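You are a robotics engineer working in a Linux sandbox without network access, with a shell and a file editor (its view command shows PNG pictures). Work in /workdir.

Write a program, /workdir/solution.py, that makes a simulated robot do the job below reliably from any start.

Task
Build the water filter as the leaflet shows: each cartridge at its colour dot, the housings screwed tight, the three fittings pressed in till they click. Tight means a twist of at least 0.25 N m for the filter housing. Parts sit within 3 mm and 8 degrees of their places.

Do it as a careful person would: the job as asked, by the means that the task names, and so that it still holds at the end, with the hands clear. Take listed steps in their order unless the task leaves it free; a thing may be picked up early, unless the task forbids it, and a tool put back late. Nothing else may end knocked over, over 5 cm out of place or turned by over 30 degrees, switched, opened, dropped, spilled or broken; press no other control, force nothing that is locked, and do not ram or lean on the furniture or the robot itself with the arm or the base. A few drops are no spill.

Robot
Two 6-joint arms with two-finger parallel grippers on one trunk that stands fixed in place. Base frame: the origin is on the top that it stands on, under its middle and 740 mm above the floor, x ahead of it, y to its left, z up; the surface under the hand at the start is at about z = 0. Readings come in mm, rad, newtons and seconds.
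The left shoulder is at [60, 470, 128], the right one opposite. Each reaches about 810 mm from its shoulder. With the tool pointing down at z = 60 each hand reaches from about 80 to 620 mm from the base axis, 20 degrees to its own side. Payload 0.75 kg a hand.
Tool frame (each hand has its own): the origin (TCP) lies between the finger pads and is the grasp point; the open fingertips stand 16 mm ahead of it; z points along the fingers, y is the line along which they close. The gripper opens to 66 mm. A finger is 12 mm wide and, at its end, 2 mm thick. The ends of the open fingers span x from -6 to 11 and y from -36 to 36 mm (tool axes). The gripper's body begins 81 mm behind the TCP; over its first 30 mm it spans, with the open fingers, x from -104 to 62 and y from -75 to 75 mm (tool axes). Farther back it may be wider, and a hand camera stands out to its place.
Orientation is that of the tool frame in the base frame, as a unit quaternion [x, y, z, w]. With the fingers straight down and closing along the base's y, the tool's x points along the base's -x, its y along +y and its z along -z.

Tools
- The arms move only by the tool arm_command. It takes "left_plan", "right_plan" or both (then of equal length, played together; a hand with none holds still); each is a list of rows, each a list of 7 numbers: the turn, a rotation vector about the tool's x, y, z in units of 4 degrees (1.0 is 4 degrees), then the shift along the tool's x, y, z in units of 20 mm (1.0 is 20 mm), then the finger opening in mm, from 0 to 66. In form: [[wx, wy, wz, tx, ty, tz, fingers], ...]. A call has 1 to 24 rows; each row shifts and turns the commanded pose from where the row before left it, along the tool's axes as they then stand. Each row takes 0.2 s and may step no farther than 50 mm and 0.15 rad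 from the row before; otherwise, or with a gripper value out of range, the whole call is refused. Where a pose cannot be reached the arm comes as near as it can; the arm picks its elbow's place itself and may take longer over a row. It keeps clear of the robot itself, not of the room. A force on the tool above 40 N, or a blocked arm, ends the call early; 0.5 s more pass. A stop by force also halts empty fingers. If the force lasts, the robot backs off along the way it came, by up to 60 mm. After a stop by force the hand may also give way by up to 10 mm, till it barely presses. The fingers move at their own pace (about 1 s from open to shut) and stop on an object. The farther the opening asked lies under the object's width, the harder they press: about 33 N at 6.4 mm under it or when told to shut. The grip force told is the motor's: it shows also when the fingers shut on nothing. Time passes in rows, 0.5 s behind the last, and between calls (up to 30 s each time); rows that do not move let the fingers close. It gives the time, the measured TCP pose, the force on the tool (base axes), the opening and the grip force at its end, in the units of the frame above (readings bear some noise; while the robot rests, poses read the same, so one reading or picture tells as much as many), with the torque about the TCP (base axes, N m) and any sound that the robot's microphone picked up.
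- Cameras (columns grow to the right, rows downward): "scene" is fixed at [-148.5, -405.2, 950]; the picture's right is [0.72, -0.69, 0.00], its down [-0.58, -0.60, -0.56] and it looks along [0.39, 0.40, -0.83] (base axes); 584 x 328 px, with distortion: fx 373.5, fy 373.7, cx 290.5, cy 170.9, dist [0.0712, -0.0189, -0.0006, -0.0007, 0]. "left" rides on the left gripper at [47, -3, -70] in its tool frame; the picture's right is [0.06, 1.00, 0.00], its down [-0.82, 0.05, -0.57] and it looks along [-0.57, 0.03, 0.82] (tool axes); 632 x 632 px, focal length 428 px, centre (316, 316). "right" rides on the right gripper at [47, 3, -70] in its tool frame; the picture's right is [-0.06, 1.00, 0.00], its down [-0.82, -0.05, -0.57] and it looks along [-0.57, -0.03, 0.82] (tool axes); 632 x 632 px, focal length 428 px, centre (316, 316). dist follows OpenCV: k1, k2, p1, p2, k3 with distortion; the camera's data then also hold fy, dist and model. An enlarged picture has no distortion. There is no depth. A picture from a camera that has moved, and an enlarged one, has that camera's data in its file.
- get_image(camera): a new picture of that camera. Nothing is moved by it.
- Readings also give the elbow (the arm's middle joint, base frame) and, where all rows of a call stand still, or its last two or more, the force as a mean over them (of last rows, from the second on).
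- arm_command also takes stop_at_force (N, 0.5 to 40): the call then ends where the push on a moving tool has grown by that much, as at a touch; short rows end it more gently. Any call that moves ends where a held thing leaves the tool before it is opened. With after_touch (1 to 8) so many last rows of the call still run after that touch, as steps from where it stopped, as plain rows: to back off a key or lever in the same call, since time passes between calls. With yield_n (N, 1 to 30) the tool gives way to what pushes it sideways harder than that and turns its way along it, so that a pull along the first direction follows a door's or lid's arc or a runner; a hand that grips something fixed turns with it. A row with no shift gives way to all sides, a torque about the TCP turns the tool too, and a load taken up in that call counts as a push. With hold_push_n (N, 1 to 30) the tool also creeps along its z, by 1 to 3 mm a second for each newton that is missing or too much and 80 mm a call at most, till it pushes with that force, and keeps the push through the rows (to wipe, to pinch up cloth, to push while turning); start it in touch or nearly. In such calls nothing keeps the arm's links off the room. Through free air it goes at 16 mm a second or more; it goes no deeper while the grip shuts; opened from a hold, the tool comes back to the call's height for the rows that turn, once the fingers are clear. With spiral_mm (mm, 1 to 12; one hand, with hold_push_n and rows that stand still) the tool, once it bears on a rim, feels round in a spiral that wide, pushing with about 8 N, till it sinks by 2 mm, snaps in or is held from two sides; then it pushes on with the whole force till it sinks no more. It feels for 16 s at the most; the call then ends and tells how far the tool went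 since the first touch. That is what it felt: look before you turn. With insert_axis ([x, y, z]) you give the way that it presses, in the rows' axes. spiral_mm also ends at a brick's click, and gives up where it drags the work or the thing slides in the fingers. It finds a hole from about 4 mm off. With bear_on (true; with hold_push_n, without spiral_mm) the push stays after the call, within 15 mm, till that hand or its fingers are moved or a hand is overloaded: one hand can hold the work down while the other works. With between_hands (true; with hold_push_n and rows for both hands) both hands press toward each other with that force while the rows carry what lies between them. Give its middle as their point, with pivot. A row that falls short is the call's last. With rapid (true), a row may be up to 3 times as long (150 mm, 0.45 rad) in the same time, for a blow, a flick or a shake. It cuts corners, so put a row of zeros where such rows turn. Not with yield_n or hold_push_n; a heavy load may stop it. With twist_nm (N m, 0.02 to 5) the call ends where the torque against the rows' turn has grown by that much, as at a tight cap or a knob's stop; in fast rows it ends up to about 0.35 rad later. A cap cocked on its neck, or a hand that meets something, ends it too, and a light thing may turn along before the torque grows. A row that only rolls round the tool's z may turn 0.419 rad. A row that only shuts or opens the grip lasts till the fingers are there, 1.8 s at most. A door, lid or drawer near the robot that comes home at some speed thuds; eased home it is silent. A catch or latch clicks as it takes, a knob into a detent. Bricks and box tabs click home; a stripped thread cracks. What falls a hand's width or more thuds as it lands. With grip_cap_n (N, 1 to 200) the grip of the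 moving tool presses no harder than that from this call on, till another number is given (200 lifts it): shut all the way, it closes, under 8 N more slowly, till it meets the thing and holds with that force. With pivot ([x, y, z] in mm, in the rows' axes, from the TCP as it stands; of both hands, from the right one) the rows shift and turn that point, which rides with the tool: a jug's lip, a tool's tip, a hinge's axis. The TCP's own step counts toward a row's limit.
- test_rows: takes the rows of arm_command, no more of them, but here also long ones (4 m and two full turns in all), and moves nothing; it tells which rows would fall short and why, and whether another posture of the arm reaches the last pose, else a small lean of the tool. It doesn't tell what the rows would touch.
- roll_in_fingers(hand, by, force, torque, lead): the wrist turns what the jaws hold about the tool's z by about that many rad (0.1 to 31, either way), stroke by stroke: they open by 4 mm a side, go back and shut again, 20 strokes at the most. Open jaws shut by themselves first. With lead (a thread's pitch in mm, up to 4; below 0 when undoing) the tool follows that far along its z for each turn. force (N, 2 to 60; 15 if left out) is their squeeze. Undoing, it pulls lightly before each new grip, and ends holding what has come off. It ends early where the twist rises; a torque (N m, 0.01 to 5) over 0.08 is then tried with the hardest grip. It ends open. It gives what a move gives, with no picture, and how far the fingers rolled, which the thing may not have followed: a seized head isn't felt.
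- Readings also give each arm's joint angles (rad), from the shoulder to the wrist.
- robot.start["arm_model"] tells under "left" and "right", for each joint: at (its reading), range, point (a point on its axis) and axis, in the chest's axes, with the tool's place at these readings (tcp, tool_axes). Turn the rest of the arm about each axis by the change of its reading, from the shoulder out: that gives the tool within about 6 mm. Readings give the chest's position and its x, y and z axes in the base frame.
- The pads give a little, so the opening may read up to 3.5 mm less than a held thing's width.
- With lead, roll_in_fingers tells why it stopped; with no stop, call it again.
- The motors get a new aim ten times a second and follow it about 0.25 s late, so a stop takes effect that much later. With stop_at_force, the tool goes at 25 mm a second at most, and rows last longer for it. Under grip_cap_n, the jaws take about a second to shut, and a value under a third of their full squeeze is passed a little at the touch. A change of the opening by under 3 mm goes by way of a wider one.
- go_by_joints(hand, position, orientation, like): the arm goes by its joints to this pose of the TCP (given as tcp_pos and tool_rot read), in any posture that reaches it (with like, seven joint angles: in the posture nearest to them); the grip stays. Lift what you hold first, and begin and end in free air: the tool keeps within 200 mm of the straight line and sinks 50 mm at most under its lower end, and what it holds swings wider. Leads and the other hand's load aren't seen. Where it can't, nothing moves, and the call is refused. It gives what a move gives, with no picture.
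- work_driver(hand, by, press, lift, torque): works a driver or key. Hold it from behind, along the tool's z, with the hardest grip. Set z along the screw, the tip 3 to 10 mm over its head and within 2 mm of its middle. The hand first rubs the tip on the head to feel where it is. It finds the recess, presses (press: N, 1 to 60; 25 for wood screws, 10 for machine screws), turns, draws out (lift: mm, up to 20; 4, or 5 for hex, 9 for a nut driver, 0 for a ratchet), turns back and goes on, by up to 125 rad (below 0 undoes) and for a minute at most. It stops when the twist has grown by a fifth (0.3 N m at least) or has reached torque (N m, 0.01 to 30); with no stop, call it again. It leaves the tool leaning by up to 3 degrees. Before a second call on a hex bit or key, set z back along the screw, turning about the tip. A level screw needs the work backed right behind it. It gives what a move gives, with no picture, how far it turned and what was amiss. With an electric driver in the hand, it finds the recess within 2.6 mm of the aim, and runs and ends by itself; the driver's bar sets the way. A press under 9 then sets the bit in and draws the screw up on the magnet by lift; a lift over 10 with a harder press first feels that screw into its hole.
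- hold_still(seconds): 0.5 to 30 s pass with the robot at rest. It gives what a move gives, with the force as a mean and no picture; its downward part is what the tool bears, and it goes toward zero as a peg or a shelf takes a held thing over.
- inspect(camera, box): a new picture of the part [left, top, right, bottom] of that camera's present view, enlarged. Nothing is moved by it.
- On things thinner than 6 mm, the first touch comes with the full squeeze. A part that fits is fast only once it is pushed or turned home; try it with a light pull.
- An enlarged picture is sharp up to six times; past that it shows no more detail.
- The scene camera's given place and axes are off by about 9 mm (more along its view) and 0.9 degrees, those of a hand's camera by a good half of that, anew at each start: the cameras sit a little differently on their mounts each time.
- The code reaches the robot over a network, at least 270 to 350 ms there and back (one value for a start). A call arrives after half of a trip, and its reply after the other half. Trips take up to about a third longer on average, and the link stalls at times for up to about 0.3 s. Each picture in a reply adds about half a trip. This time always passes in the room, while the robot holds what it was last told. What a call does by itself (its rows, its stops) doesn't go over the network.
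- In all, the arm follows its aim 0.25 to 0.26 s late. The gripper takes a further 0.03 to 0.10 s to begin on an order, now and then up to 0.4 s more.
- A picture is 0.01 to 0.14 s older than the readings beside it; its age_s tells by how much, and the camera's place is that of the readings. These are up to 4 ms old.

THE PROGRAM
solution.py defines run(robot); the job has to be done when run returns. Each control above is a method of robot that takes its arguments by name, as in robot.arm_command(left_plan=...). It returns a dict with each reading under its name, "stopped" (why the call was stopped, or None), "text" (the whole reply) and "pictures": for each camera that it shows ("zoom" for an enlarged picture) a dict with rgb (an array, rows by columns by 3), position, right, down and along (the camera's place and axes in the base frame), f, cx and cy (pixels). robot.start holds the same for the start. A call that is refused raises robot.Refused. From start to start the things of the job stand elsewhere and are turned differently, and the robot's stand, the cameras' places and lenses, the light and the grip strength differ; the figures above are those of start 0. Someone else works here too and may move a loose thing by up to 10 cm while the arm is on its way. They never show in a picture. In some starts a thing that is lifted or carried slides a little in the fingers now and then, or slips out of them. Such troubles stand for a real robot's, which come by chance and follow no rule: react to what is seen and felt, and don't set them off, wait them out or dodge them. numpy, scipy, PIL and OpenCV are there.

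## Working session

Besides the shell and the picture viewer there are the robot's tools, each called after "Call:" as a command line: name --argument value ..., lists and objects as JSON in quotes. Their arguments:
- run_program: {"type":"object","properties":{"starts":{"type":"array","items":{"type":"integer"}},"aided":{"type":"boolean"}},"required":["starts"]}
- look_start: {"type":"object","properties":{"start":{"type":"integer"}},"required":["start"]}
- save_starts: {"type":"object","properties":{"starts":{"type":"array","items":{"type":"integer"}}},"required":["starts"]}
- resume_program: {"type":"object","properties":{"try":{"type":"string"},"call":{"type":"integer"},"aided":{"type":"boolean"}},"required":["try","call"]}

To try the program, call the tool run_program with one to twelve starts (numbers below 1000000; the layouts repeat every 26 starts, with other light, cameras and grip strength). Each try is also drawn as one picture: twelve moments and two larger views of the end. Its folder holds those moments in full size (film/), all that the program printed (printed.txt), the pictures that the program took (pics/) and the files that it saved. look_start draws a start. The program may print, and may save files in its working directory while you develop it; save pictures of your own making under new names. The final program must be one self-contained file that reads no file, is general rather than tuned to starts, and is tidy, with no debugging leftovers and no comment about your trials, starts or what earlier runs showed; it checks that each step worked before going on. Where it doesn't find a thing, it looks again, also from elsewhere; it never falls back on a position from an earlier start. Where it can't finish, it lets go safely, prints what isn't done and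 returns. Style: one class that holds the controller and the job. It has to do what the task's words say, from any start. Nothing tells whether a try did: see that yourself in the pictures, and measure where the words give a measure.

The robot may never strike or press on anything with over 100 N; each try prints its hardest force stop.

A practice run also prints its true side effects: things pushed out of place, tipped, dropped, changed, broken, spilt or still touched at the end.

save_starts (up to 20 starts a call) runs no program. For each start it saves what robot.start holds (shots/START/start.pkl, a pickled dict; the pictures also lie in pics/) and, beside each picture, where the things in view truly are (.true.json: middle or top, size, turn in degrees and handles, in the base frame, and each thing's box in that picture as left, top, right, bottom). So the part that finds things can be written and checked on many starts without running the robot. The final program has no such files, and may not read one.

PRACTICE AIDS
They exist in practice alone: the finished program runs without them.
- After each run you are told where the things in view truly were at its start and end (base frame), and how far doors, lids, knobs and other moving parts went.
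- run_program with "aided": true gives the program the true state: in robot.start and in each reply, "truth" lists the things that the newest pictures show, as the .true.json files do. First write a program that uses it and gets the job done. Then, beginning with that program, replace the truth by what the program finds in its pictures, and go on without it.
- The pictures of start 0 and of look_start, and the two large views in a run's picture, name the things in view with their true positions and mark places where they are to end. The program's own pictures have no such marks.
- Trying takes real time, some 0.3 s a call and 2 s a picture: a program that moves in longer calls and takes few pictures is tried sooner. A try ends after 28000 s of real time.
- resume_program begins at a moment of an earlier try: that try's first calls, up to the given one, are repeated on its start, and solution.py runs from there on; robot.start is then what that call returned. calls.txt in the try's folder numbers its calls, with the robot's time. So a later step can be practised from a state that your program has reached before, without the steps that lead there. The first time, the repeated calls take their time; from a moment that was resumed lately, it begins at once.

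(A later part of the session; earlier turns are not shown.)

```bash
cd /workdir; cat > solution.py <<'E'
import numpy as np, pickle
from scipy.spatial.transform import Rotation as Rot
def run(robot):
    r=robot.inspect(camera='scene',box=[300,5,475,170])
    print({k:v for k,v in r.items() if k!='pictures'})
    print({k:(v if k!='rgb' else v.shape) for k,v in r['pictures']['zoom'].items()})
    print([a for a in dir(robot) if not a.startswith('_')])
    # look at the leaflet
    R=Rot.from_euler('y',-35,degrees=True)*Rot.from_quat([0,1,0,0])
    r=robot.go_by_joints(hand='left',position=[380,20,270],orientation=list(R.as_quat()))
    print(r['text']); print(r.get('truth'))
    r=robot.get_image(camera='left')
    print(r['text'])
    for b in ([0,0,316,316],[316,0,632,316],[158,0,474,316],[158,200,474,516]):
        r=robot.inspect(camera='left',box=b)
        print({k:(v if k!='rgb' else v.shape) for k,v in r['pictures']['zoom'].items()})
    r=robot.arm_command(left_plan=[[0,0,0,0,0,-1,66]])
    print(r['text']); print(r['pictures'].keys())
E
```

```text
(no output)
```

Call:
run_program --starts '[0]' --aided true

```text
start 0: the program ran to its end; ended at 5 s after 8 calls; force stops 0; side effects: none; picture: runs/003_start0/film.png
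truly, at the start (base frame, mm): water filter base middle [303.0, 78.0, 26.0], turned 5.0 degrees; housing seal middle [283.0, 277.0, 31.0], turned -90.0 degrees; orange filter cartridge middle [412.0, 496.0, 50.0], turned 147.0 degrees; housing seal middle [368.0, 277.0, 31.0], turned -90.0 degrees; black filter cartridge middle [593.0, 461.0, 50.0], turned 16.0 degrees; housing seal middle [453.0, 277.0, 31.0], turned -90.0 degrees; green filter cartridge middle [192.0, 309.0, 50.0], turned -112.0 degrees; filter housing middle [274.0, -300.0, 80.0], turned -136.0 degrees; filter housing middle [365.0, -277.0, 80.0], turned -71.0 degrees; filter housing middle [456.0, -311.0, 80.0], turned 105.0 degrees; inlet elbow middle [329.0, -119.0, 8.0], turned 63.0 degrees; filter spout middle [194.0, -92.0, 10.0], turned 101.0 degrees; housing board middle [368.0, -310.0, 10.0], turned -90.0 degrees; cartridge board middle [368.0, 330.0, 14.0], turned -90.0 degrees; water filter leaflet middle [627.0, 11.0, 133.0], turned -90.0 degrees
truly, at the end (base frame, mm): water filter base middle [303.0, 78.0, 26.0], turned 5.0 degrees; housing seal middle [283.0, 277.0, 31.0], turned -90.0 degrees; orange filter cartridge middle [412.0, 496.0, 50.0], turned 147.0 degrees; housing seal middle [368.0, 277.0, 31.0], turned -90.0 degrees; black filter cartridge middle [593.0, 461.0, 50.0], turned 16.0 degrees; housing seal middle [453.0, 277.0, 31.0], turned -90.0 degrees; green filter cartridge middle [192.0, 309.0, 50.0], turned -112.0 degrees; filter housing middle [274.0, -300.0, 80.0], turned -136.0 degrees; filter housing middle [365.0, -277.0, 80.0], turned -71.0 degrees; filter housing middle [456.0, -311.0, 80.0], turned 105.0 degrees; inlet elbow middle [329.0, -119.0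, 8.0], turned 63.0 degrees; filter spout middle [194.0, -92.0, 10.0], turned 101.0 degrees; housing board middle [368.0, -310.0, 10.0], turned -90.0 degrees; water filter leaflet middle [627.0, 11.0, 133.0], turned -90.0 degrees; cartridge board middle [368.0, 330.0, 14.0], turned -90.0 degrees
et elbow', 'centre': [329.0, -119.0, 8.0], 'size': [18.0, 35.0, 42.0], 'yaw': 63.0, 'tilt': 90, 'foot_top_z': [-2.0, 19.0]}, {'name': 'filter spout', 'centre': [194.0, -92.0, 10.0], 'size': [26.0, 82.0, 166.0], 'yaw': 101.0, 'tilt': 94, 'foot_top_z': [-9.0, 29.0]}, {'name': 'housing board', 'centre': [368.0, -310.0, 10.0], 'size': [230.0, 270.0, 20.0], 'yaw': -90.0, 'tilt': 0, 'foot_top_z': [0.0, 20.0]}, {'name': 'water filter leaflet', 'centre': [627.0, 11.0, 133.0], 'size': [420.0, 193.0, 265.0], 'yaw': -90.0, 'tilt': 0, 'foot_top_z': [0.0, 265.0]}, {'name': 'cartridge board', 'centre': [368.0, 330.0, 14.0], 'size': [230.0, 270.0, 28.0], 'yaw': -90.0, 'tilt': 0, 'foot_top_z': [0.0, 28.0]}]
taken
{'position': array([303.1,  18.9, 291.9]), 'right': array([-0.0474,  0.9988, -0.0099]), 'down': array([0.36  , 0.0264, 0.9326]), 'along': array([ 0.9318,  0.0407, -0.3609]), 'f': 856.8, 'cx': 632.0, 'cy': 632.0, 'age_s': 0.044, 'rgb': (632, 632, 3)}
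{'position': array([303.1,  18.9, 291.9]), 'right': array([-0.0474,  0.9988, -0.0101]), 'down': array([0.3599, 0.0265, 0.9326]), 'along': array([ 0.9318,  0.0407, -0.3608]), 'f': 856.8, 'cx': 0.0, 'cy': 632.0, 'age_s': 0.046, 'rgb': (632, 632, 3)}
{'position': array([303.1,  18.9, 291.9]), 'right': array([-0.0474,  0.9988, -0.0102]), 'down': array([0.3598, 0.0266, 0.9327]), 'along': array([ 0.9318,  0.0406, -0.3607]), 'f': 856.8, 'cx': 316.0, 'cy': 632.0, 'age_s': 0.028, 'rgb': (632, 632, 3)}
{'position': array([303.1,  18.8, 292. ]), 'right': array([-0.0474,  0.9988, -0.0104]), 'down': array([0.3597, 0.0267, 0.9327]), 'along': array([ 0.9319,  0.0406, -0.3606]), 'f': 856.8, 'cx': 316.0, 'cy': 232.0, 'age_s': 0.033, 'rgb': (632, 632, 3)}
clock: 5.3
left_tcp_pos: [369.5, 20.4, 275.2]
left_tool_rot: [0.001, 0.957, 0.008, 0.291]
left_contact_force: [-1.6, 4.9, -2.0]
left_ft_torque: [-0.08, 0.01, 0.02]
left_finger_gap: 65.8
left_finger_force: 0.1
left_joint angles: [1.157, 0.55, 0.0, 0.723, -0.543, 1.616, 1.061]
left_elbow: [144.7, 279.5, 354.4]
right_tcp_pos: [366.1, -198.8, 225.0]
right_tool_rot: [-0.003, 1.0, -0.004, -0.008]
right_contact_force: [0.7, 1.0, 0.5]
right_ft_torque: [-0.03, 0.03, -0.02]
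right_finger_gap: 66.0
right_finger_force: 0.0
right_joint angles: [0.723, 0.182, 0.0, 1.347, 0.003, 1.63, 0.717]
right_elbow: [146.5, -394.4, 413.6]
left joints allow a turn about the tool's z of: [4.014, -1.92]
chest position: [-0.1, 0.1, 128.1]
chest axes: [[1.0, 0.0, 0.0], [0.0, 1.0, 0.0], [0.0, 0.0, 1.0]]
dict_keys([])
```

```bash
cd /workdir; ls -R runs/003_start0; cut -c1-600 runs/003_start0/printed.txt | head -40; cat runs/003_start0/calls.txt; python3 -c "
from PIL import Image
import glob
fs=sorted(glob.glob('runs/003_start0/pics/*.png')); print(fs)
"
```

```text
runs/003_start0:
calls.txt
film
film.png
pics
printed.txt
solution.py

runs/003_start0/film:
00_0s.png
01_0s.png
02_0s.png
03_5s.png
04_5s.png
05_5s.png
06_5s.png
07_5s.png
08_5s.png
09_5s.png
10_5s.png
11_5s.png

runs/003_start0/pics:
000_left.json
000_left.png
000_right.json
000_right.png
000_scene.json
000_scene.png
001_zoom.json
001_zoom.png
003_left.json
003_left.png
004_zoom.json
004_zoom.png
005_zoom.json
005_zoom.png
006_zoom.json
006_zoom.png
007_zoom.json
007_zoom.png
{'stopped': None, 'text': '2.01 times; it has an f, cx and cy of its own', '2.01 times; it has an f, cx and cy of its own': '', 'truth': [{'name': 'water filter base', 'centre': [303.0, 78.0, 26.0], 'size': [330.0, 100.0, 52.0], 'yaw': 5.0, 'tilt': 0, 'foot_top_z': [0.0, 52.0]}, {'name': 'housing seal', 'centre': [283.0, 277.0, 31.0], 'size': [55.0, 55.0, 5.0], 'yaw': -90.0, 'tilt': 0, 'foot_top_z': [28.0, 33.0]}, {'name': 'orange filter cartridge', 'centre': [412.0, 496.0, 50.0], 'size': [34.0, 34.0, 100.0], 'yaw': 147.0, 'tilt': 0, 'foot_top_z': [0.0, 100.0]}, {'name': 'housing seal', 'centr
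{'position': array([-148.5, -405.2,  950. ]), 'right': array([ 0.7204, -0.6935,  0.    ]), 'down': array([-0.5755, -0.5978, -0.558 ]), 'along': array([ 0.387 ,  0.402 , -0.8298]), 'f': 751.1, 'cx': 99.6, 'cy': 328.9, 'age_s': 0.051, 'rgb': (327, 584, 3)}
['Refused', 'start']
clock: 2.0
left_tcp_pos: [379.2, 21.8, 258.3]
left_tool_rot: [0.005, 0.957, 0.011, 0.288]
left_contact_force: [-2.1, 4.5, -2.3]
left_ft_torque: [0.01, 0.07, -0.04]
left_finger_gap: 65.8
left_finger_force: 0.0
left_joint angles: [1.138, 0.545, 0.0, 0.787, -0.534, 1.56, 1.063]
left_elbow: [145.5, 282.2, 353.7]
right_tcp_pos: [366.2, -198.7, 225.2]
right_tool_rot: [-0.003, 1.0, -0.004, -0.007]
right_contact_force: [0.1, 1.4, 1.5]
right_ft_torque: [-0.02, 0.03, 0.03]
right_finger_gap: 66.0
right_finger_force: 0.0
right_joint angles: [0.723, 0.182, 0.0, 1.347, 0.003, 1.63, 0.717]
right_elbow: [146.5, -394.4, 413.6]
chest position: [-0.1, 0.1, 128.1]
chest axes: [[1.0, 0.0, 0.0], [0.0, 1.0, 0.0], [0.0, 0.0, 1.0]]
[{'name': 'water filter base', 'centre': [303.0, 78.0, 26.0], 'size': [330.0, 100.0, 52.0], 'yaw': 5.0, 'tilt': 0, 'foot_top_z': [0.0, 52.0]}, {'name': 'housing seal', 'centre': [283.0, 277.0, 31.0], 'size': [55.0, 55.0, 5.0], 'yaw': -90.0, 'tilt': 0, 'foot_top_z': [28.0, 33.0]}, {'name': 'orange filter cartridge', 'centre': [412.0, 496.0, 50.0], 'size': [34.0, 34.0, 100.0], 'yaw': 147.0, 'tilt': 0, 'foot_top_z': [0.0, 100.0]}, {'name': 'housing seal', 'centre': [368.0, 277.0, 31.0], 'size': [55.0, 55.0, 5.0], 'yaw': -90.0, 'tilt': 0, 'foot_top_z': [28.0, 33.0]}, {'name': 'black filter cartrid
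taken
{'position': array([303.1,  18.9, 291.9]), 'right': array([-0.0474,  0.9988, -0.0099]), 'down': array([0.36  , 0.0264, 0.9326]), 'along': array([ 0.9318,  0.0407, -0.3609]), 'f': 856.8, 'cx': 632.0, 'cy': 632.0, 'age_s': 0.044, 'rgb': (632, 632, 3)}
{'position': array([303.1,  18.9, 291.9]), 'right': array([-0.0474,  0.9988, -0.0101]), 'down': array([0.3599, 0.0265, 0.9326]), 'along': array([ 0.9318,  0.0407, -0.3608]), 'f': 856.8, 'cx': 0.0, 'cy': 632.0, 'age_s': 0.046, 'rgb': (632, 632, 3)}
{'position': array([303.1,  18.9, 291.9]), 'right': array([-0.0474,  0.9988, -0.0102]), 'down': array([0.3598, 0.0266, 0.9327]), 'along': array([ 0.9318,  0.0406, -0.3607]), 'f': 856.8, 'cx': 316.0, 'cy': 632.0, 'age_s': 0.028, 'rgb': (632, 632, 3)}
{'position': array([303.1,  18.8, 292. ]), 'right': array([-0.0474,  0.9988, -0.0104]), 'down': array([0.3597, 0.0267, 0.9327]), 'along': array([ 0.9319,  0.0406, -0.3606]), 'f': 856.8, 'cx': 316.0, 'cy': 232.0, 'age_s': 0.033, 'rgb': (632, 632, 3)}
clock: 5.3
left_tcp_pos: [369.5, 20.4, 275.2]
left_tool_rot: [0.001, 0.957, 0.008, 0.291]
left_contact_force: [-1.6, 4.9, -2.0]
left_ft_torque: [-0.08, 0.01, 0.02]
left_finger_gap: 65.8
left_finger_force: 0.1
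left_joint angles: [1.157, 0.55, 0.0, 0.723, -0.543, 1.616, 1.061]
left_elbow: [144.7, 279.5, 354.4]
right_tcp_pos: [366.1, -198.8, 225.0]
right_tool_rot: [-0.003, 1.0, -0.004, -0.008]
right_contact_force: [0.7, 1.0, 0.5]
1 0.2 s inspect
2 2.0 s go_by_joints
3 2.3 s get_image
4 2.7 s inspect
5 3.2 s inspect
6 3.7 s inspect
7 4.1 s inspect
8 5.3 s arm_command
['runs/003_start0/pics/000_left.png', 'runs/003_start0/pics/000_right.png', 'runs/003_start0/pics/000_scene.png', 'runs/003_start0/pics/001_zoom.png', 'runs/003_start0/pics/003_left.png', 'runs/003_start0/pics/004_zoom.png', 'runs/003_start0/pics/005_zoom.png', 'runs/003_start0/pics/006_zoom.png', 'runs/003_start0/pics/007_zoom.png']
```

```bash
cd /workdir; python3 -c "
from PIL import Image
W=Image.new('RGB',(1264,1264))
for j,n in enumerate(['005_zoom','004_zoom','003_left','007_zoom']):
    W.paste(Image.open(f'runs/003_start0/pics/{n}.png').rotate(180),((j%2)*632,(j//2)*632))
W.save('tmp/a.png')
"
```

```text
(no output)
```

View /workdir/tmp/a.png

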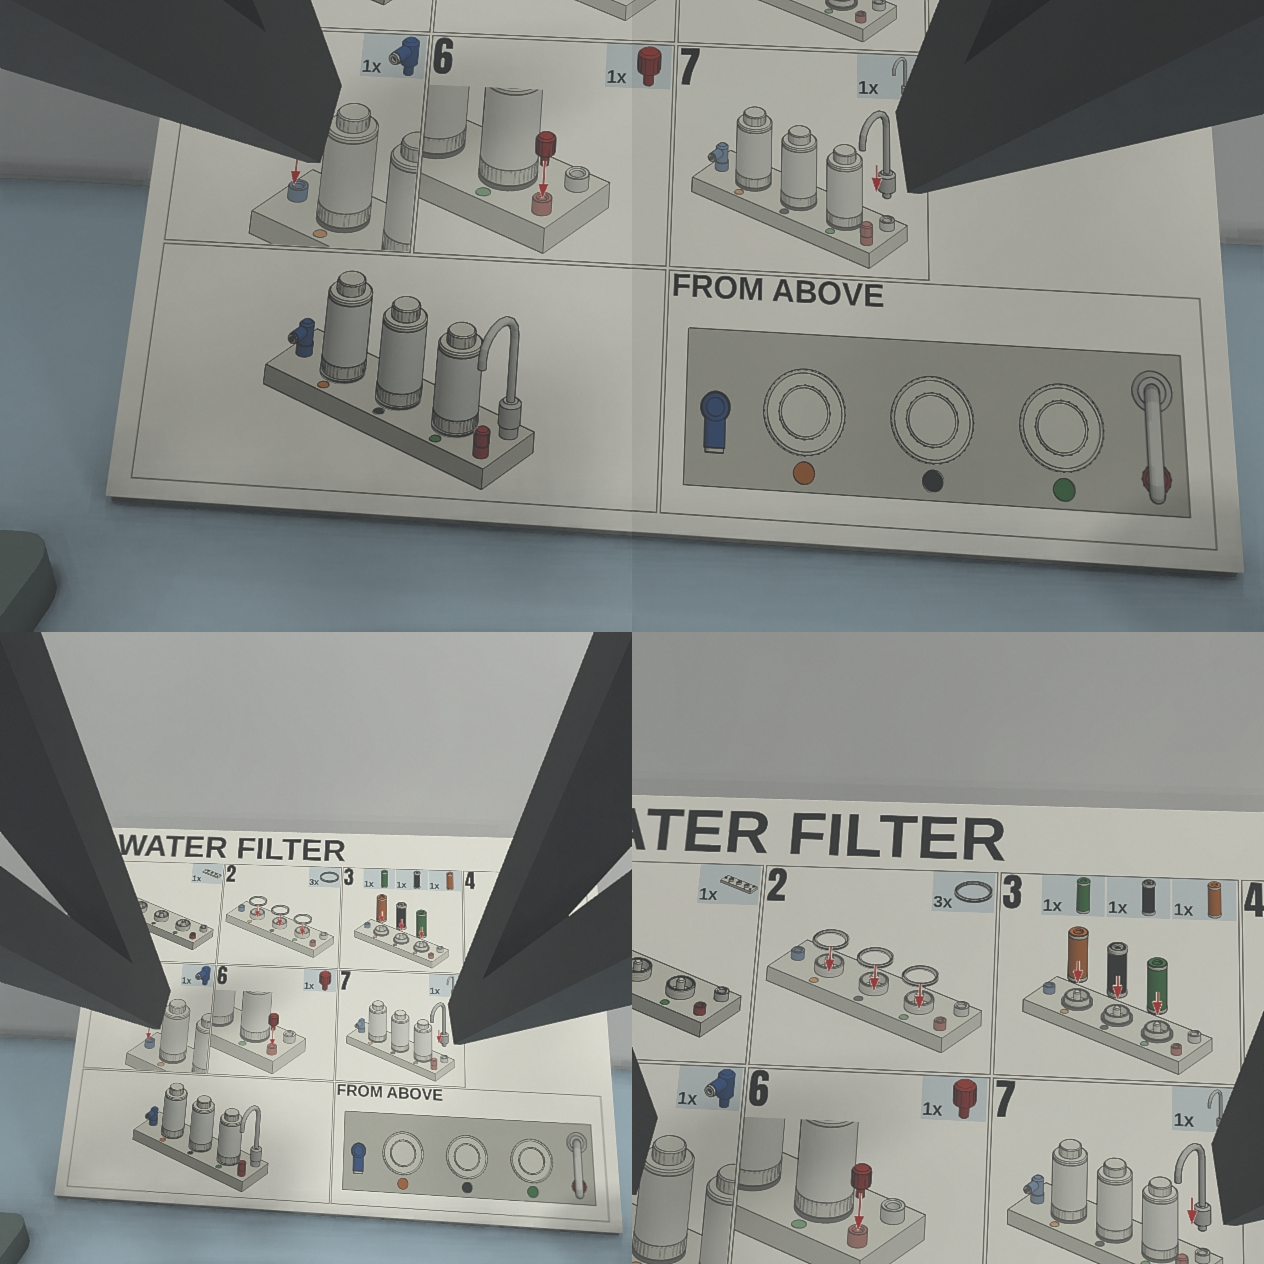

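View /workdir/runs/003_start0/film.png

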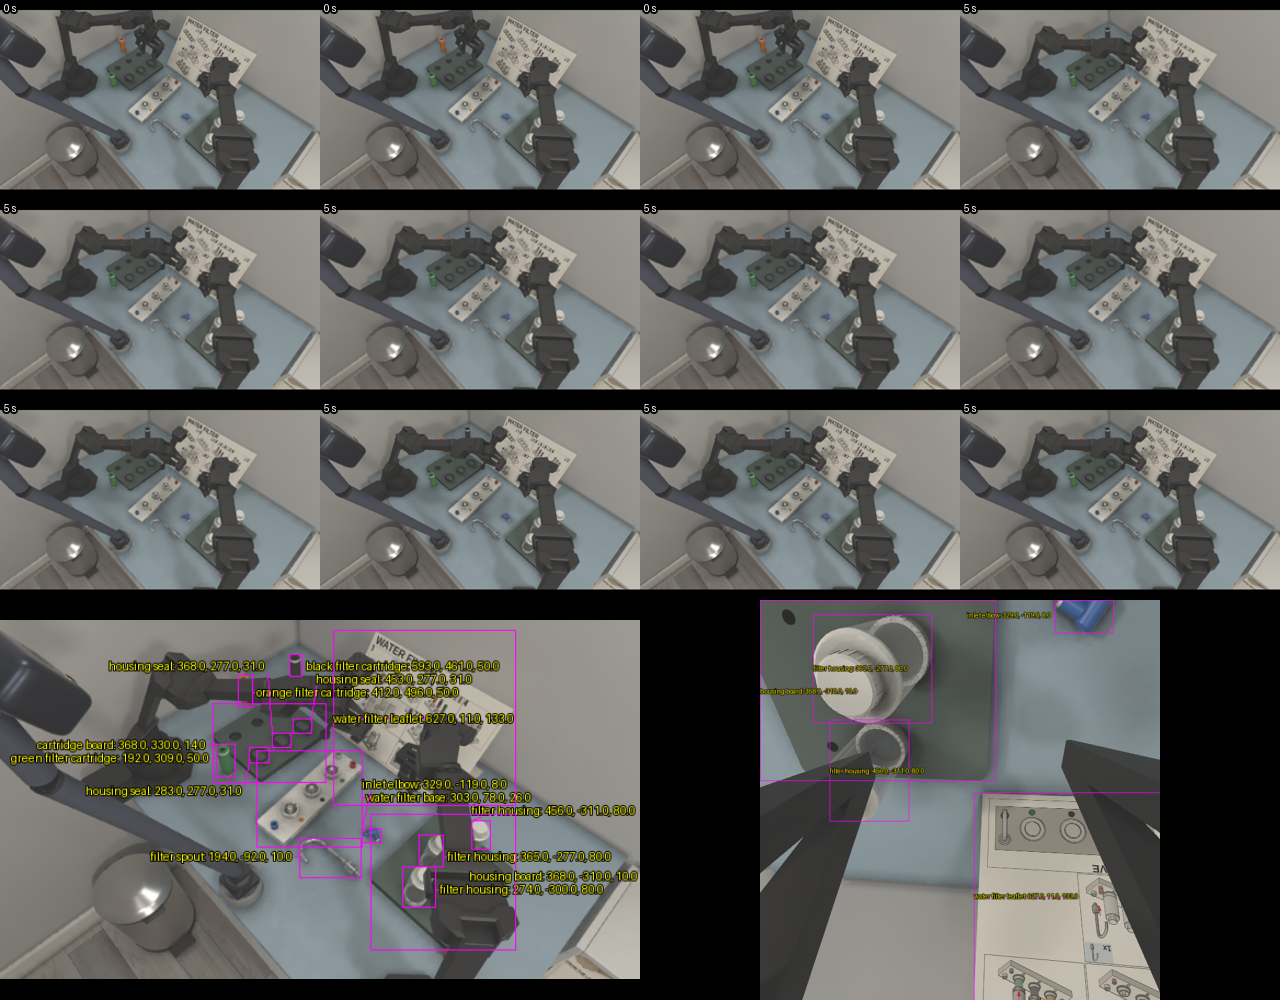

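```bash
cd /workdir; cat > lay.py <<'E'
import json, pickle, numpy as np, cv2
def things(i):
    seen={}
    for c in ['scene','left','right']:
        for t in json.load(open(f'/workdir/shots/{i}/pics/000_{c}.true.json'))['things']:
            seen[(t['name'],tuple(t['centre']))]=t
    return list(seen.values())
if __name__=='__main__':
  W=np.full((5*300,6*330,3),255,np.uint8)
  for i in range(32):
    T=things(i)
    s=f'{i:2d} '
    for n in ['water filter base','inlet elbow','filter spout','drain stopper','water filter leaflet']:
        t=[t for t in T if t['name']==n]
        s+=n.split()[-1][:4]+' '+(f"{[int(x) for x in t[0]['centre']]} y{t[0]['yaw']:.0f} t{t[0]['tilt']}" if t else '??')+' | '
    print(s)
    if i>=30: continue
    ox,oy=(i%6)*330,(i//6)*300
    P=lambda x,y:(int(ox+165-y*.25),int(oy+260-x*.25))
    cv2.putText(W,str(i),(ox+5,oy+20),0,.6,(0,0,0),2)
    cv2.rectangle(W,(ox,oy),(ox+330,oy+300),(0,0,0))
    for y in(470,-470): cv2.circle(W,P(60,y),25,(0,0,0))
    cv2.circle(W,P(0,0),10,(0,0,0))
    col={'orange':(0,128,255),'green':(0,200,0),'black':(0,0,0),'inlet':(255,0,0),'drain':(0,0,255)}
    for t in T:
        c=col.get(t['name'].split()[0],(120,120,120)); a=np.radians(t['yaw']); sx,sy,sz=t['size']
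        if t['tilt']>45: sx=sz
        if 'spout' in t['name']: c=(255,0,255)
        if sx==sy: cv2.circle(W,P(*t['centre'][:2]),int(sx/8),c,-1 if c[0]!=120 else 1)
        else:
            pts=[P(t['centre'][0]+u*sx/2*np.cos(a)-v*sy/2*np.sin(a),t['centre'][1]+u*sx/2*np.sin(a)+v*sy/2*np.cos(a)) for u,v in((1,1),(1,-1),(-1,-1),(-1,1))]
            cv2.polylines(W,[np.array(pts)],True,c)
  cv2.imwrite('tmp/a.png',W)
E
python3 lay.py; python3 - <<'E'
import pickle,numpy as np
for i in range(0,32,1):
    d=pickle.load(open(f'/workdir/shots/{i}/start.pkl','rb'))
    p=d['pictures']; s=p['scene']
    print(i,s['position'],s['f'],s['rgb'].shape[:2],p['left']['f'],p['left']['rgb'].shape[:2],d['left_tcp_pos'],d['right_tcp_pos'],d['chest position'][2],d['arm_model']['left']['point'][1])
E
```

```text
 0 base [303, 78, 26] y5 t0 | elbo [329, -119, 8] y63 t90 | spou [194, -92, 10] y101 t94 | stop ?? | leaf [627, 11, 133] y-90 t0 | 
 1 base [345, 6, 26] y68 t0 | elbo [560, -370, 8] y-18 t90 | spou [255, -450, 10] y4 t94 | stop [460, -480, 16] y-30 t0 | leaf [626, 26, 133] y-91 t0 | 
 2 base [303, 52, 26] y-65 t0 | elbo ?? | spou [266, -368, 25] y59 t90 | stop [76, -294, 16] y84 t0 | leaf [568, 60, 133] y-90 t0 | 
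 3 base [325, 7, 26] y-77 t0 | elbo [172, -47, 8] y-68 t90 | spou [123, -262, 10] y102 t94 | stop [528, -343, 16] y-16 t0 | leaf [625, 32, 133] y-88 t0 | 
 4 base [263, 65, 26] y150 t0 | elbo [392, -453, 8] y143 t90 | spou [562, -406, 10] y31 t94 | stop [423, -390, 16] y3 t0 | leaf [584, 9, 133] y-90 t0 | 
 5 base [331, 104, 26] y-15 t0 | elbo [246, -441, 8] y141 t90 | spou [470, -446, 10] y-162 t94 | stop [313, -23, 16] y-129 t0 | leaf [618, 60, 133] y-90 t0 | 
 6 base [285, -1, 26] y177 t0 | elbo [222, -141, 8] y-22 t90 | spou [644, -387, 10] y172 t94 | stop [158, -100, 16] y152 t0 | leaf [623, 1, 133] y-90 t0 | 
 7 base [323, -93, 26] y-170 t0 | elbo ?? | spou [539, -285, 10] y88 t94 | stop [83, -289, 16] y121 t0 | leaf [621, 26, 133] y-89 t0 | 
 8 base [270, 27, 26] y-166 t0 | elbo [105, -222, 8] y54 t90 | spou [489, -47, 13] y-170 t82 | stop [513, -49, 9] y101 t90 | leaf [623, 26, 133] y-88 t0 | 
 9 base [244, 65, 26] y-34 t0 | elbo [312, -107, 8] y-131 t90 | spou [485, -420, 10] y102 t94 | stop [460, -66, 16] y122 t0 | leaf [624, 42, 133] y-89 t0 | 
10 base [256, 59, 26] y10 t0 | elbo [279, -206, 8] y-77 t90 | spou [388, -122, 10] y16 t94 | stop ?? | leaf [618, 10, 133] y-90 t0 | 
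11 base [238, -24, 26] y-125 t0 | elbo [600, -362, 8] y180 t90 | spou [400, -385, 89] y-89 t2 | stop [342, -467, 16] y-22 t0 | leaf [609, 33, 133] y-89 t0 | 
12 base [177, 61, 26] y73 t0 | elbo [432, -389, 8] y-78 t90 | spou [593, -159, 11] y58 t92 | stop [234, -398, 16] y-138 t0 | leaf [566, 81, 133] y-90 t0 | 
13 base [266, -56, 26] y-11 t0 | elbo [104, -209, 8] y124 t90 | spou [616, -178, 11] y81 t92 | stop [204, -376, 16] y161 t0 | leaf [587, 46, 133] y-93 t0 | 
14 base [273, 28, 26] y6 t0 | elbo [481, -462, 8] y-30 t90 | spou [263, -552, 9] y-90 t95 | stop [179, -230, 16] y-91 t0 | leaf [618, 10, 133] y-90 t0 | 
15 base [226, 12, 26] y-96 t0 | elbo [500, -353, 8] y-12 t90 | spou [24, -157, 10] y172 t94 | stop [362, -466, 16] y80 t0 | leaf [581, 19, 133] y-91 t0 | 
16 base [339, 40, 26] y38 t0 | elbo [562, -267, 8] y-2 t90 | spou [393, -485, 10] y-176 t94 | stop [156, -143, 16] y16 t0 | leaf [625, -5, 133] y-91 t0 | 
17 base [373, 13, 26] y-87 t0 | elbo [180, -43, 8] y149 t90 | spou [235, -432, 19] y62 t95 | stop [464, -99, 16] y110 t0 | leaf [618, 10, 133] y-90 t0 | 
18 base [253, -34, 26] y153 t0 | elbo [601, -300, 8] y33 t90 | spou [571, -401, 10] y92 t94 | stop [452, -439, 16] y8 t0 | leaf [613, -22, 133] y-90 t0 | 
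19 base [273, -7, 26] y-111 t0 | elbo [602, -267, 8] y28 t90 | spou [568, -426, 10] y49 t94 | stop [102, -328, 16] y16 t0 | leaf [618, 10, 133] y-90 t0 | 
20 base [390, -5, 26] y-87 t0 | elbo [378, -458, 8] y-107 t90 | spou [666, -270, 10] y118 t94 | stop [302, -66, 16] y-177 t0 | leaf [613, 46, 133] y-91 t0 | 
21 base [306, 11, 26] y-125 t0 | elbo [123, -293, 8] y112 t90 | spou [573, -375, 10] y92 t94 | stop [470, -174, 16] y29 t0 | leaf [624, -35, 133] y-91 t0 | 
22 base [256, 54, 26] y-163 t0 | elbo [604, -425, 8] y-51 t90 | spou [330, -112, 10] y31 t94 | stop [133, -155, 16] y-46 t0 | leaf [624, 34, 133] y-91 t0 | 
23 base [261, 78, 26] y6 t0 | elbo [123, -293, 8] y-155 t90 | spou [454, -553, 10] y66 t94 | stop [214, -437, 16] y-78 t0 | leaf [606, -15, 133] y-89 t0 | 
24 base [252, 36, 26] y3 t0 | elbo [367, -94, 8] y-56 t90 | spou [510, -491, 10] y-9 t94 | stop [583, -364, 16] y-44 t0 | leaf [606, 2, 133] y-94 t0 | 
25 base [424, 6, 26] y80 t0 | elbo [69, -196, 8] y-104 t90 | spou [364, -499, 10] y-175 t94 | stop [253, -109, 16] y-152 t0 | leaf [627, 25, 133] y-90 t0 | 
26 base [303, 78, 26] y5 t0 | elbo [329, -119, 8] y63 t90 | spou [194, -92, 10] y101 t94 | stop [220, -431, 16] y-126 t0 | leaf [627, 10, 133] y-90 t0 | 
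27 base [345, 6, 26] y68 t0 | elbo [560, -370, 8] y-18 t90 | spou [255, -449, 10] y4 t94 | stop [460, -480, 16] y-30 t0 | leaf [626, 27, 133] y-91 t0 | 
28 base [303, 52, 26] y-65 t0 | elbo [560, -238, 8] y32 t90 | spou [266, -368, 25] y59 t90 | stop [76, -294, 16] y84 t0 | leaf [568, 60, 133] y-90 t0 | 
29 base [325, 7, 26] y-77 t0 | elbo [172, -47, 8] y-68 t90 | spou [123, -262, 10] y102 t94 | stop [528, -343, 16] y-16 t0 | leaf [625, 32, 133] y-88 t0 | 
30 base [263, 65, 26] y150 t0 | elbo [392, -452, 8] y143 t90 | spou [563, -406, 10] y31 t94 | stop [423, -390, 16] y3 t0 | leaf [584, 9, 133] y-90 t0 | 
31 base [331, 105, 26] y-15 t0 | elbo [246, -441, 8] y141 t90 | spou [470, -446, 10] y-162 t94 | stop [313, -23, 16] y-129 t0 | leaf [618, 60, 133] y-90 t0 | 
0 [-148.5 -405.2  950. ] 373.5 (328, 584) 428.4 (632, 632) [323.0, 144.9, 265.3] [366.0, -199.2, 225.3] 128.1 [60.0, 470.0, 0.0]
1 [-298.6 -833.1 1566.9] 446.1 (328, 584) 428.4 (632, 632) [329.0, 127.8, 271.8] [329.2, -124.1, 224.2] 128.2 [60.0, 470.0, 0.0]
2 [ -338.3 -1245.   1137.1] 446.1 (328, 584) 428.4 (632, 632) [412.9, 286.8, 225.0] [394.8, -470.4, 218.0] 128.0 [60.0, 470.0, 0.0]
3 [-495.3 -742.2 1509.5] 446.1 (328, 584) 428.4 (632, 632) [314.7, 161.6, 257.6] [325.3, -137.0, 246.4] 128.0 [60.0, 470.0, 0.0]
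4 [-171.2 -319.6 1556.6] 446.1 (328, 584) 428.4 (632, 632) [418.7, 316.0, 225.2] [340.9, -84.6, 223.7] 127.9 [60.0, 470.0, 0.0]
5 [  -16.7 -1050.7   395.4] 446.1 (328, 584) 428.4 (632, 632) [351.6, 301.6, 257.2] [345.3, -63.2, 223.6] 127.9 [60.0, 470.0, 0.0]
6 [-564.9 -799.3 1565.4] 446.1 (328, 584) 428.4 (632, 632) [286.2, 208.1, 303.8] [337.3, -99.8, 223.8] 127.9 [60.0, 470.0, 0.0]
7 [ -40.4 -180.1 1100.6] 364.5 (328, 584) 428.4 (632, 632) [339.1, 95.7, 223.6] [355.5, -219.4, 225.2] 127.9 [60.0, 470.0, 0.0]
8 [-427.1 -897.2 1360.4] 446.1 (328, 584) 428.4 (632, 632) [367.7, 198.9, 225.2] [284.9, -38.4, 268.0] 128.0 [60.0, 470.0, 0.0]
9 [-256.  -693.7 1358.8] 446.1 (328, 584) 428.4 (632, 632) [270.7, 229.3, 327.8] [338.1, -95.3, 219.6] 128.1 [60.0, 470.0, 0.0]
10 [-269.1 -931.  1483.5] 446.1 (328, 584) 428.4 (632, 632) [313.0, 164.3, 225.2] [338.5, -97.7, 244.8] 127.8 [60.0, 470.0, 0.0]
11 [ -383.6 -1090.   1357.5] 446.1 (328, 584) 428.4 (632, 632) [272.8, 96.3, 277.3] [330.5, -122.0, 220.3] 127.9 [60.0, 470.0, 0.0]
12 [-303.6 -781.  1579.9] 446.1 (328, 584) 428.4 (632, 632) [318.2, 154.4, 278.5] [341.4, -82.1, 223.9] 127.9 [60.0, 470.0, 0.0]
13 [-80.5  11.5 648.1] 274.6 (328, 584) 428.4 (632, 632) [319.2, 151.9, 225.0] [310.5, -167.0, 225.5] 128.1 [60.0, 470.0, 0.0]
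14 [-339.4 -710.1 1269.7] 446.1 (328, 584) 428.4 (632, 632) [321.6, 146.8, 225.1] [272.8, -91.5, 266.5] 127.9 [60.0, 470.0, 0.0]
15 [ -707.9 -1149.8  1181.7] 446.1 (328, 584) 428.4 (632, 632) [333.9, 114.1, 245.7] [317.1, -156.7, 268.1] 128.1 [60.0, 470.0, 0.0]
16 [-213.3 -467.9 1069. ] 438.5 (328, 584) 428.4 (632, 632) [362.1, 209.3, 225.4] [326.1, -133.7, 225.0] 128.0 [60.0, 470.0, 0.0]
17 [-226.6 -992.8  864.6] 446.1 (328, 584) 428.4 (632, 632) [291.6, 201.6, 296.4] [281.3, -62.5, 265.3] 128.1 [60.0, 470.0, 0.0]
18 [ -316.  -1395.3  1198.3] 446.1 (328, 584) 428.4 (632, 632) [343.3, 81.1, 224.0] [315.1, -158.8, 225.3] 128.0 [60.0, 470.0, 0.0]
19 [-271.4 -623.2 1319.9] 446.1 (328, 584) 428.4 (632, 632) [322.6, 146.6, 280.2] [316.6, -157.2, 282.7] 128.1 [60.0, 470.0, 0.0]
20 [-75.3   9.8 654.3] 218.9 (328, 584) 428.4 (632, 632) [399.6, 289.3, 225.6] [331.5, -118.1, 224.5] 128.0 [60.0, 470.0, 0.0]
21 [-363.2 -968.7 1529. ] 446.1 (328, 584) 428.4 (632, 632) [343.6, 237.9, 225.9] [337.0, -99.6, 224.1] 128.1 [60.0, 470.0, 0.0]
22 [ -311.2 -1351.9  1276.8] 446.1 (328, 584) 428.4 (632, 632) [323.5, 264.8, 267.1] [343.4, -74.9, 223.6] 128.0 [60.0, 470.0, 0.0]
23 [ -803.7 -1165.4  1182.3] 446.1 (328, 584) 428.4 (632, 632) [322.7, 145.2, 258.3] [328.4, -126.8, 257.7] 128.1 [60.0, 470.0, 0.0]
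24 [-379.8 -653.5  700.7] 446.1 (328, 584) 428.4 (632, 632) [330.9, 123.9, 224.5] [329.4, -123.6, 224.3] 127.8 [60.0, 470.0, 0.0]
25 [-142.8  337.3 1492.1] 411.8 (328, 584) 428.4 (632, 632) [307.5, 174.4, 251.5] [341.2, -84.4, 223.3] 128.0 [60.0, 470.0, 0.0]
26 [-444.6 -702.7 1573.6] 446.1 (328, 584) 428.4 (632, 632) [334.0, 115.2, 224.4] [325.8, -133.3, 224.1] 128.1 [60.0, 470.0, 0.0]
27 [-329.1 -856.  1530.8] 446.1 (328, 584) 428.4 (632, 632) [325.2, 137.8, 253.7] [331.6, -118.7, 259.6] 127.8 [60.0, 470.0, 0.0]
28 [ -505.8 -1205.   1070.9] 446.1 (328, 584) 428.4 (632, 632) [307.7, 175.5, 289.2] [396.3, -470.5, 281.6] 127.9 [60.0, 470.0, 0.0]
29 [-360.2 -942.1 1440.2] 446.1 (328, 584) 428.4 (632, 632) [320.2, 148.2, 224.4] [319.4, -149.3, 225.2] 128.1 [60.0, 470.0, 0.0]
30 [-616.3 -867.3  997.3] 446.1 (328, 584) 428.4 (632, 632) [359.1, 214.4, 225.4] [336.5, -101.2, 224.2] 127.9 [60.0, 470.0, 0.0]
31 [ -615.1 -1278.3  1229.9] 446.1 (328, 584) 428.4 (632, 632) [307.8, 284.5, 315.8] [286.6, -20.7, 223.4] 128.0 [60.0, 470.0, 0.0]
```

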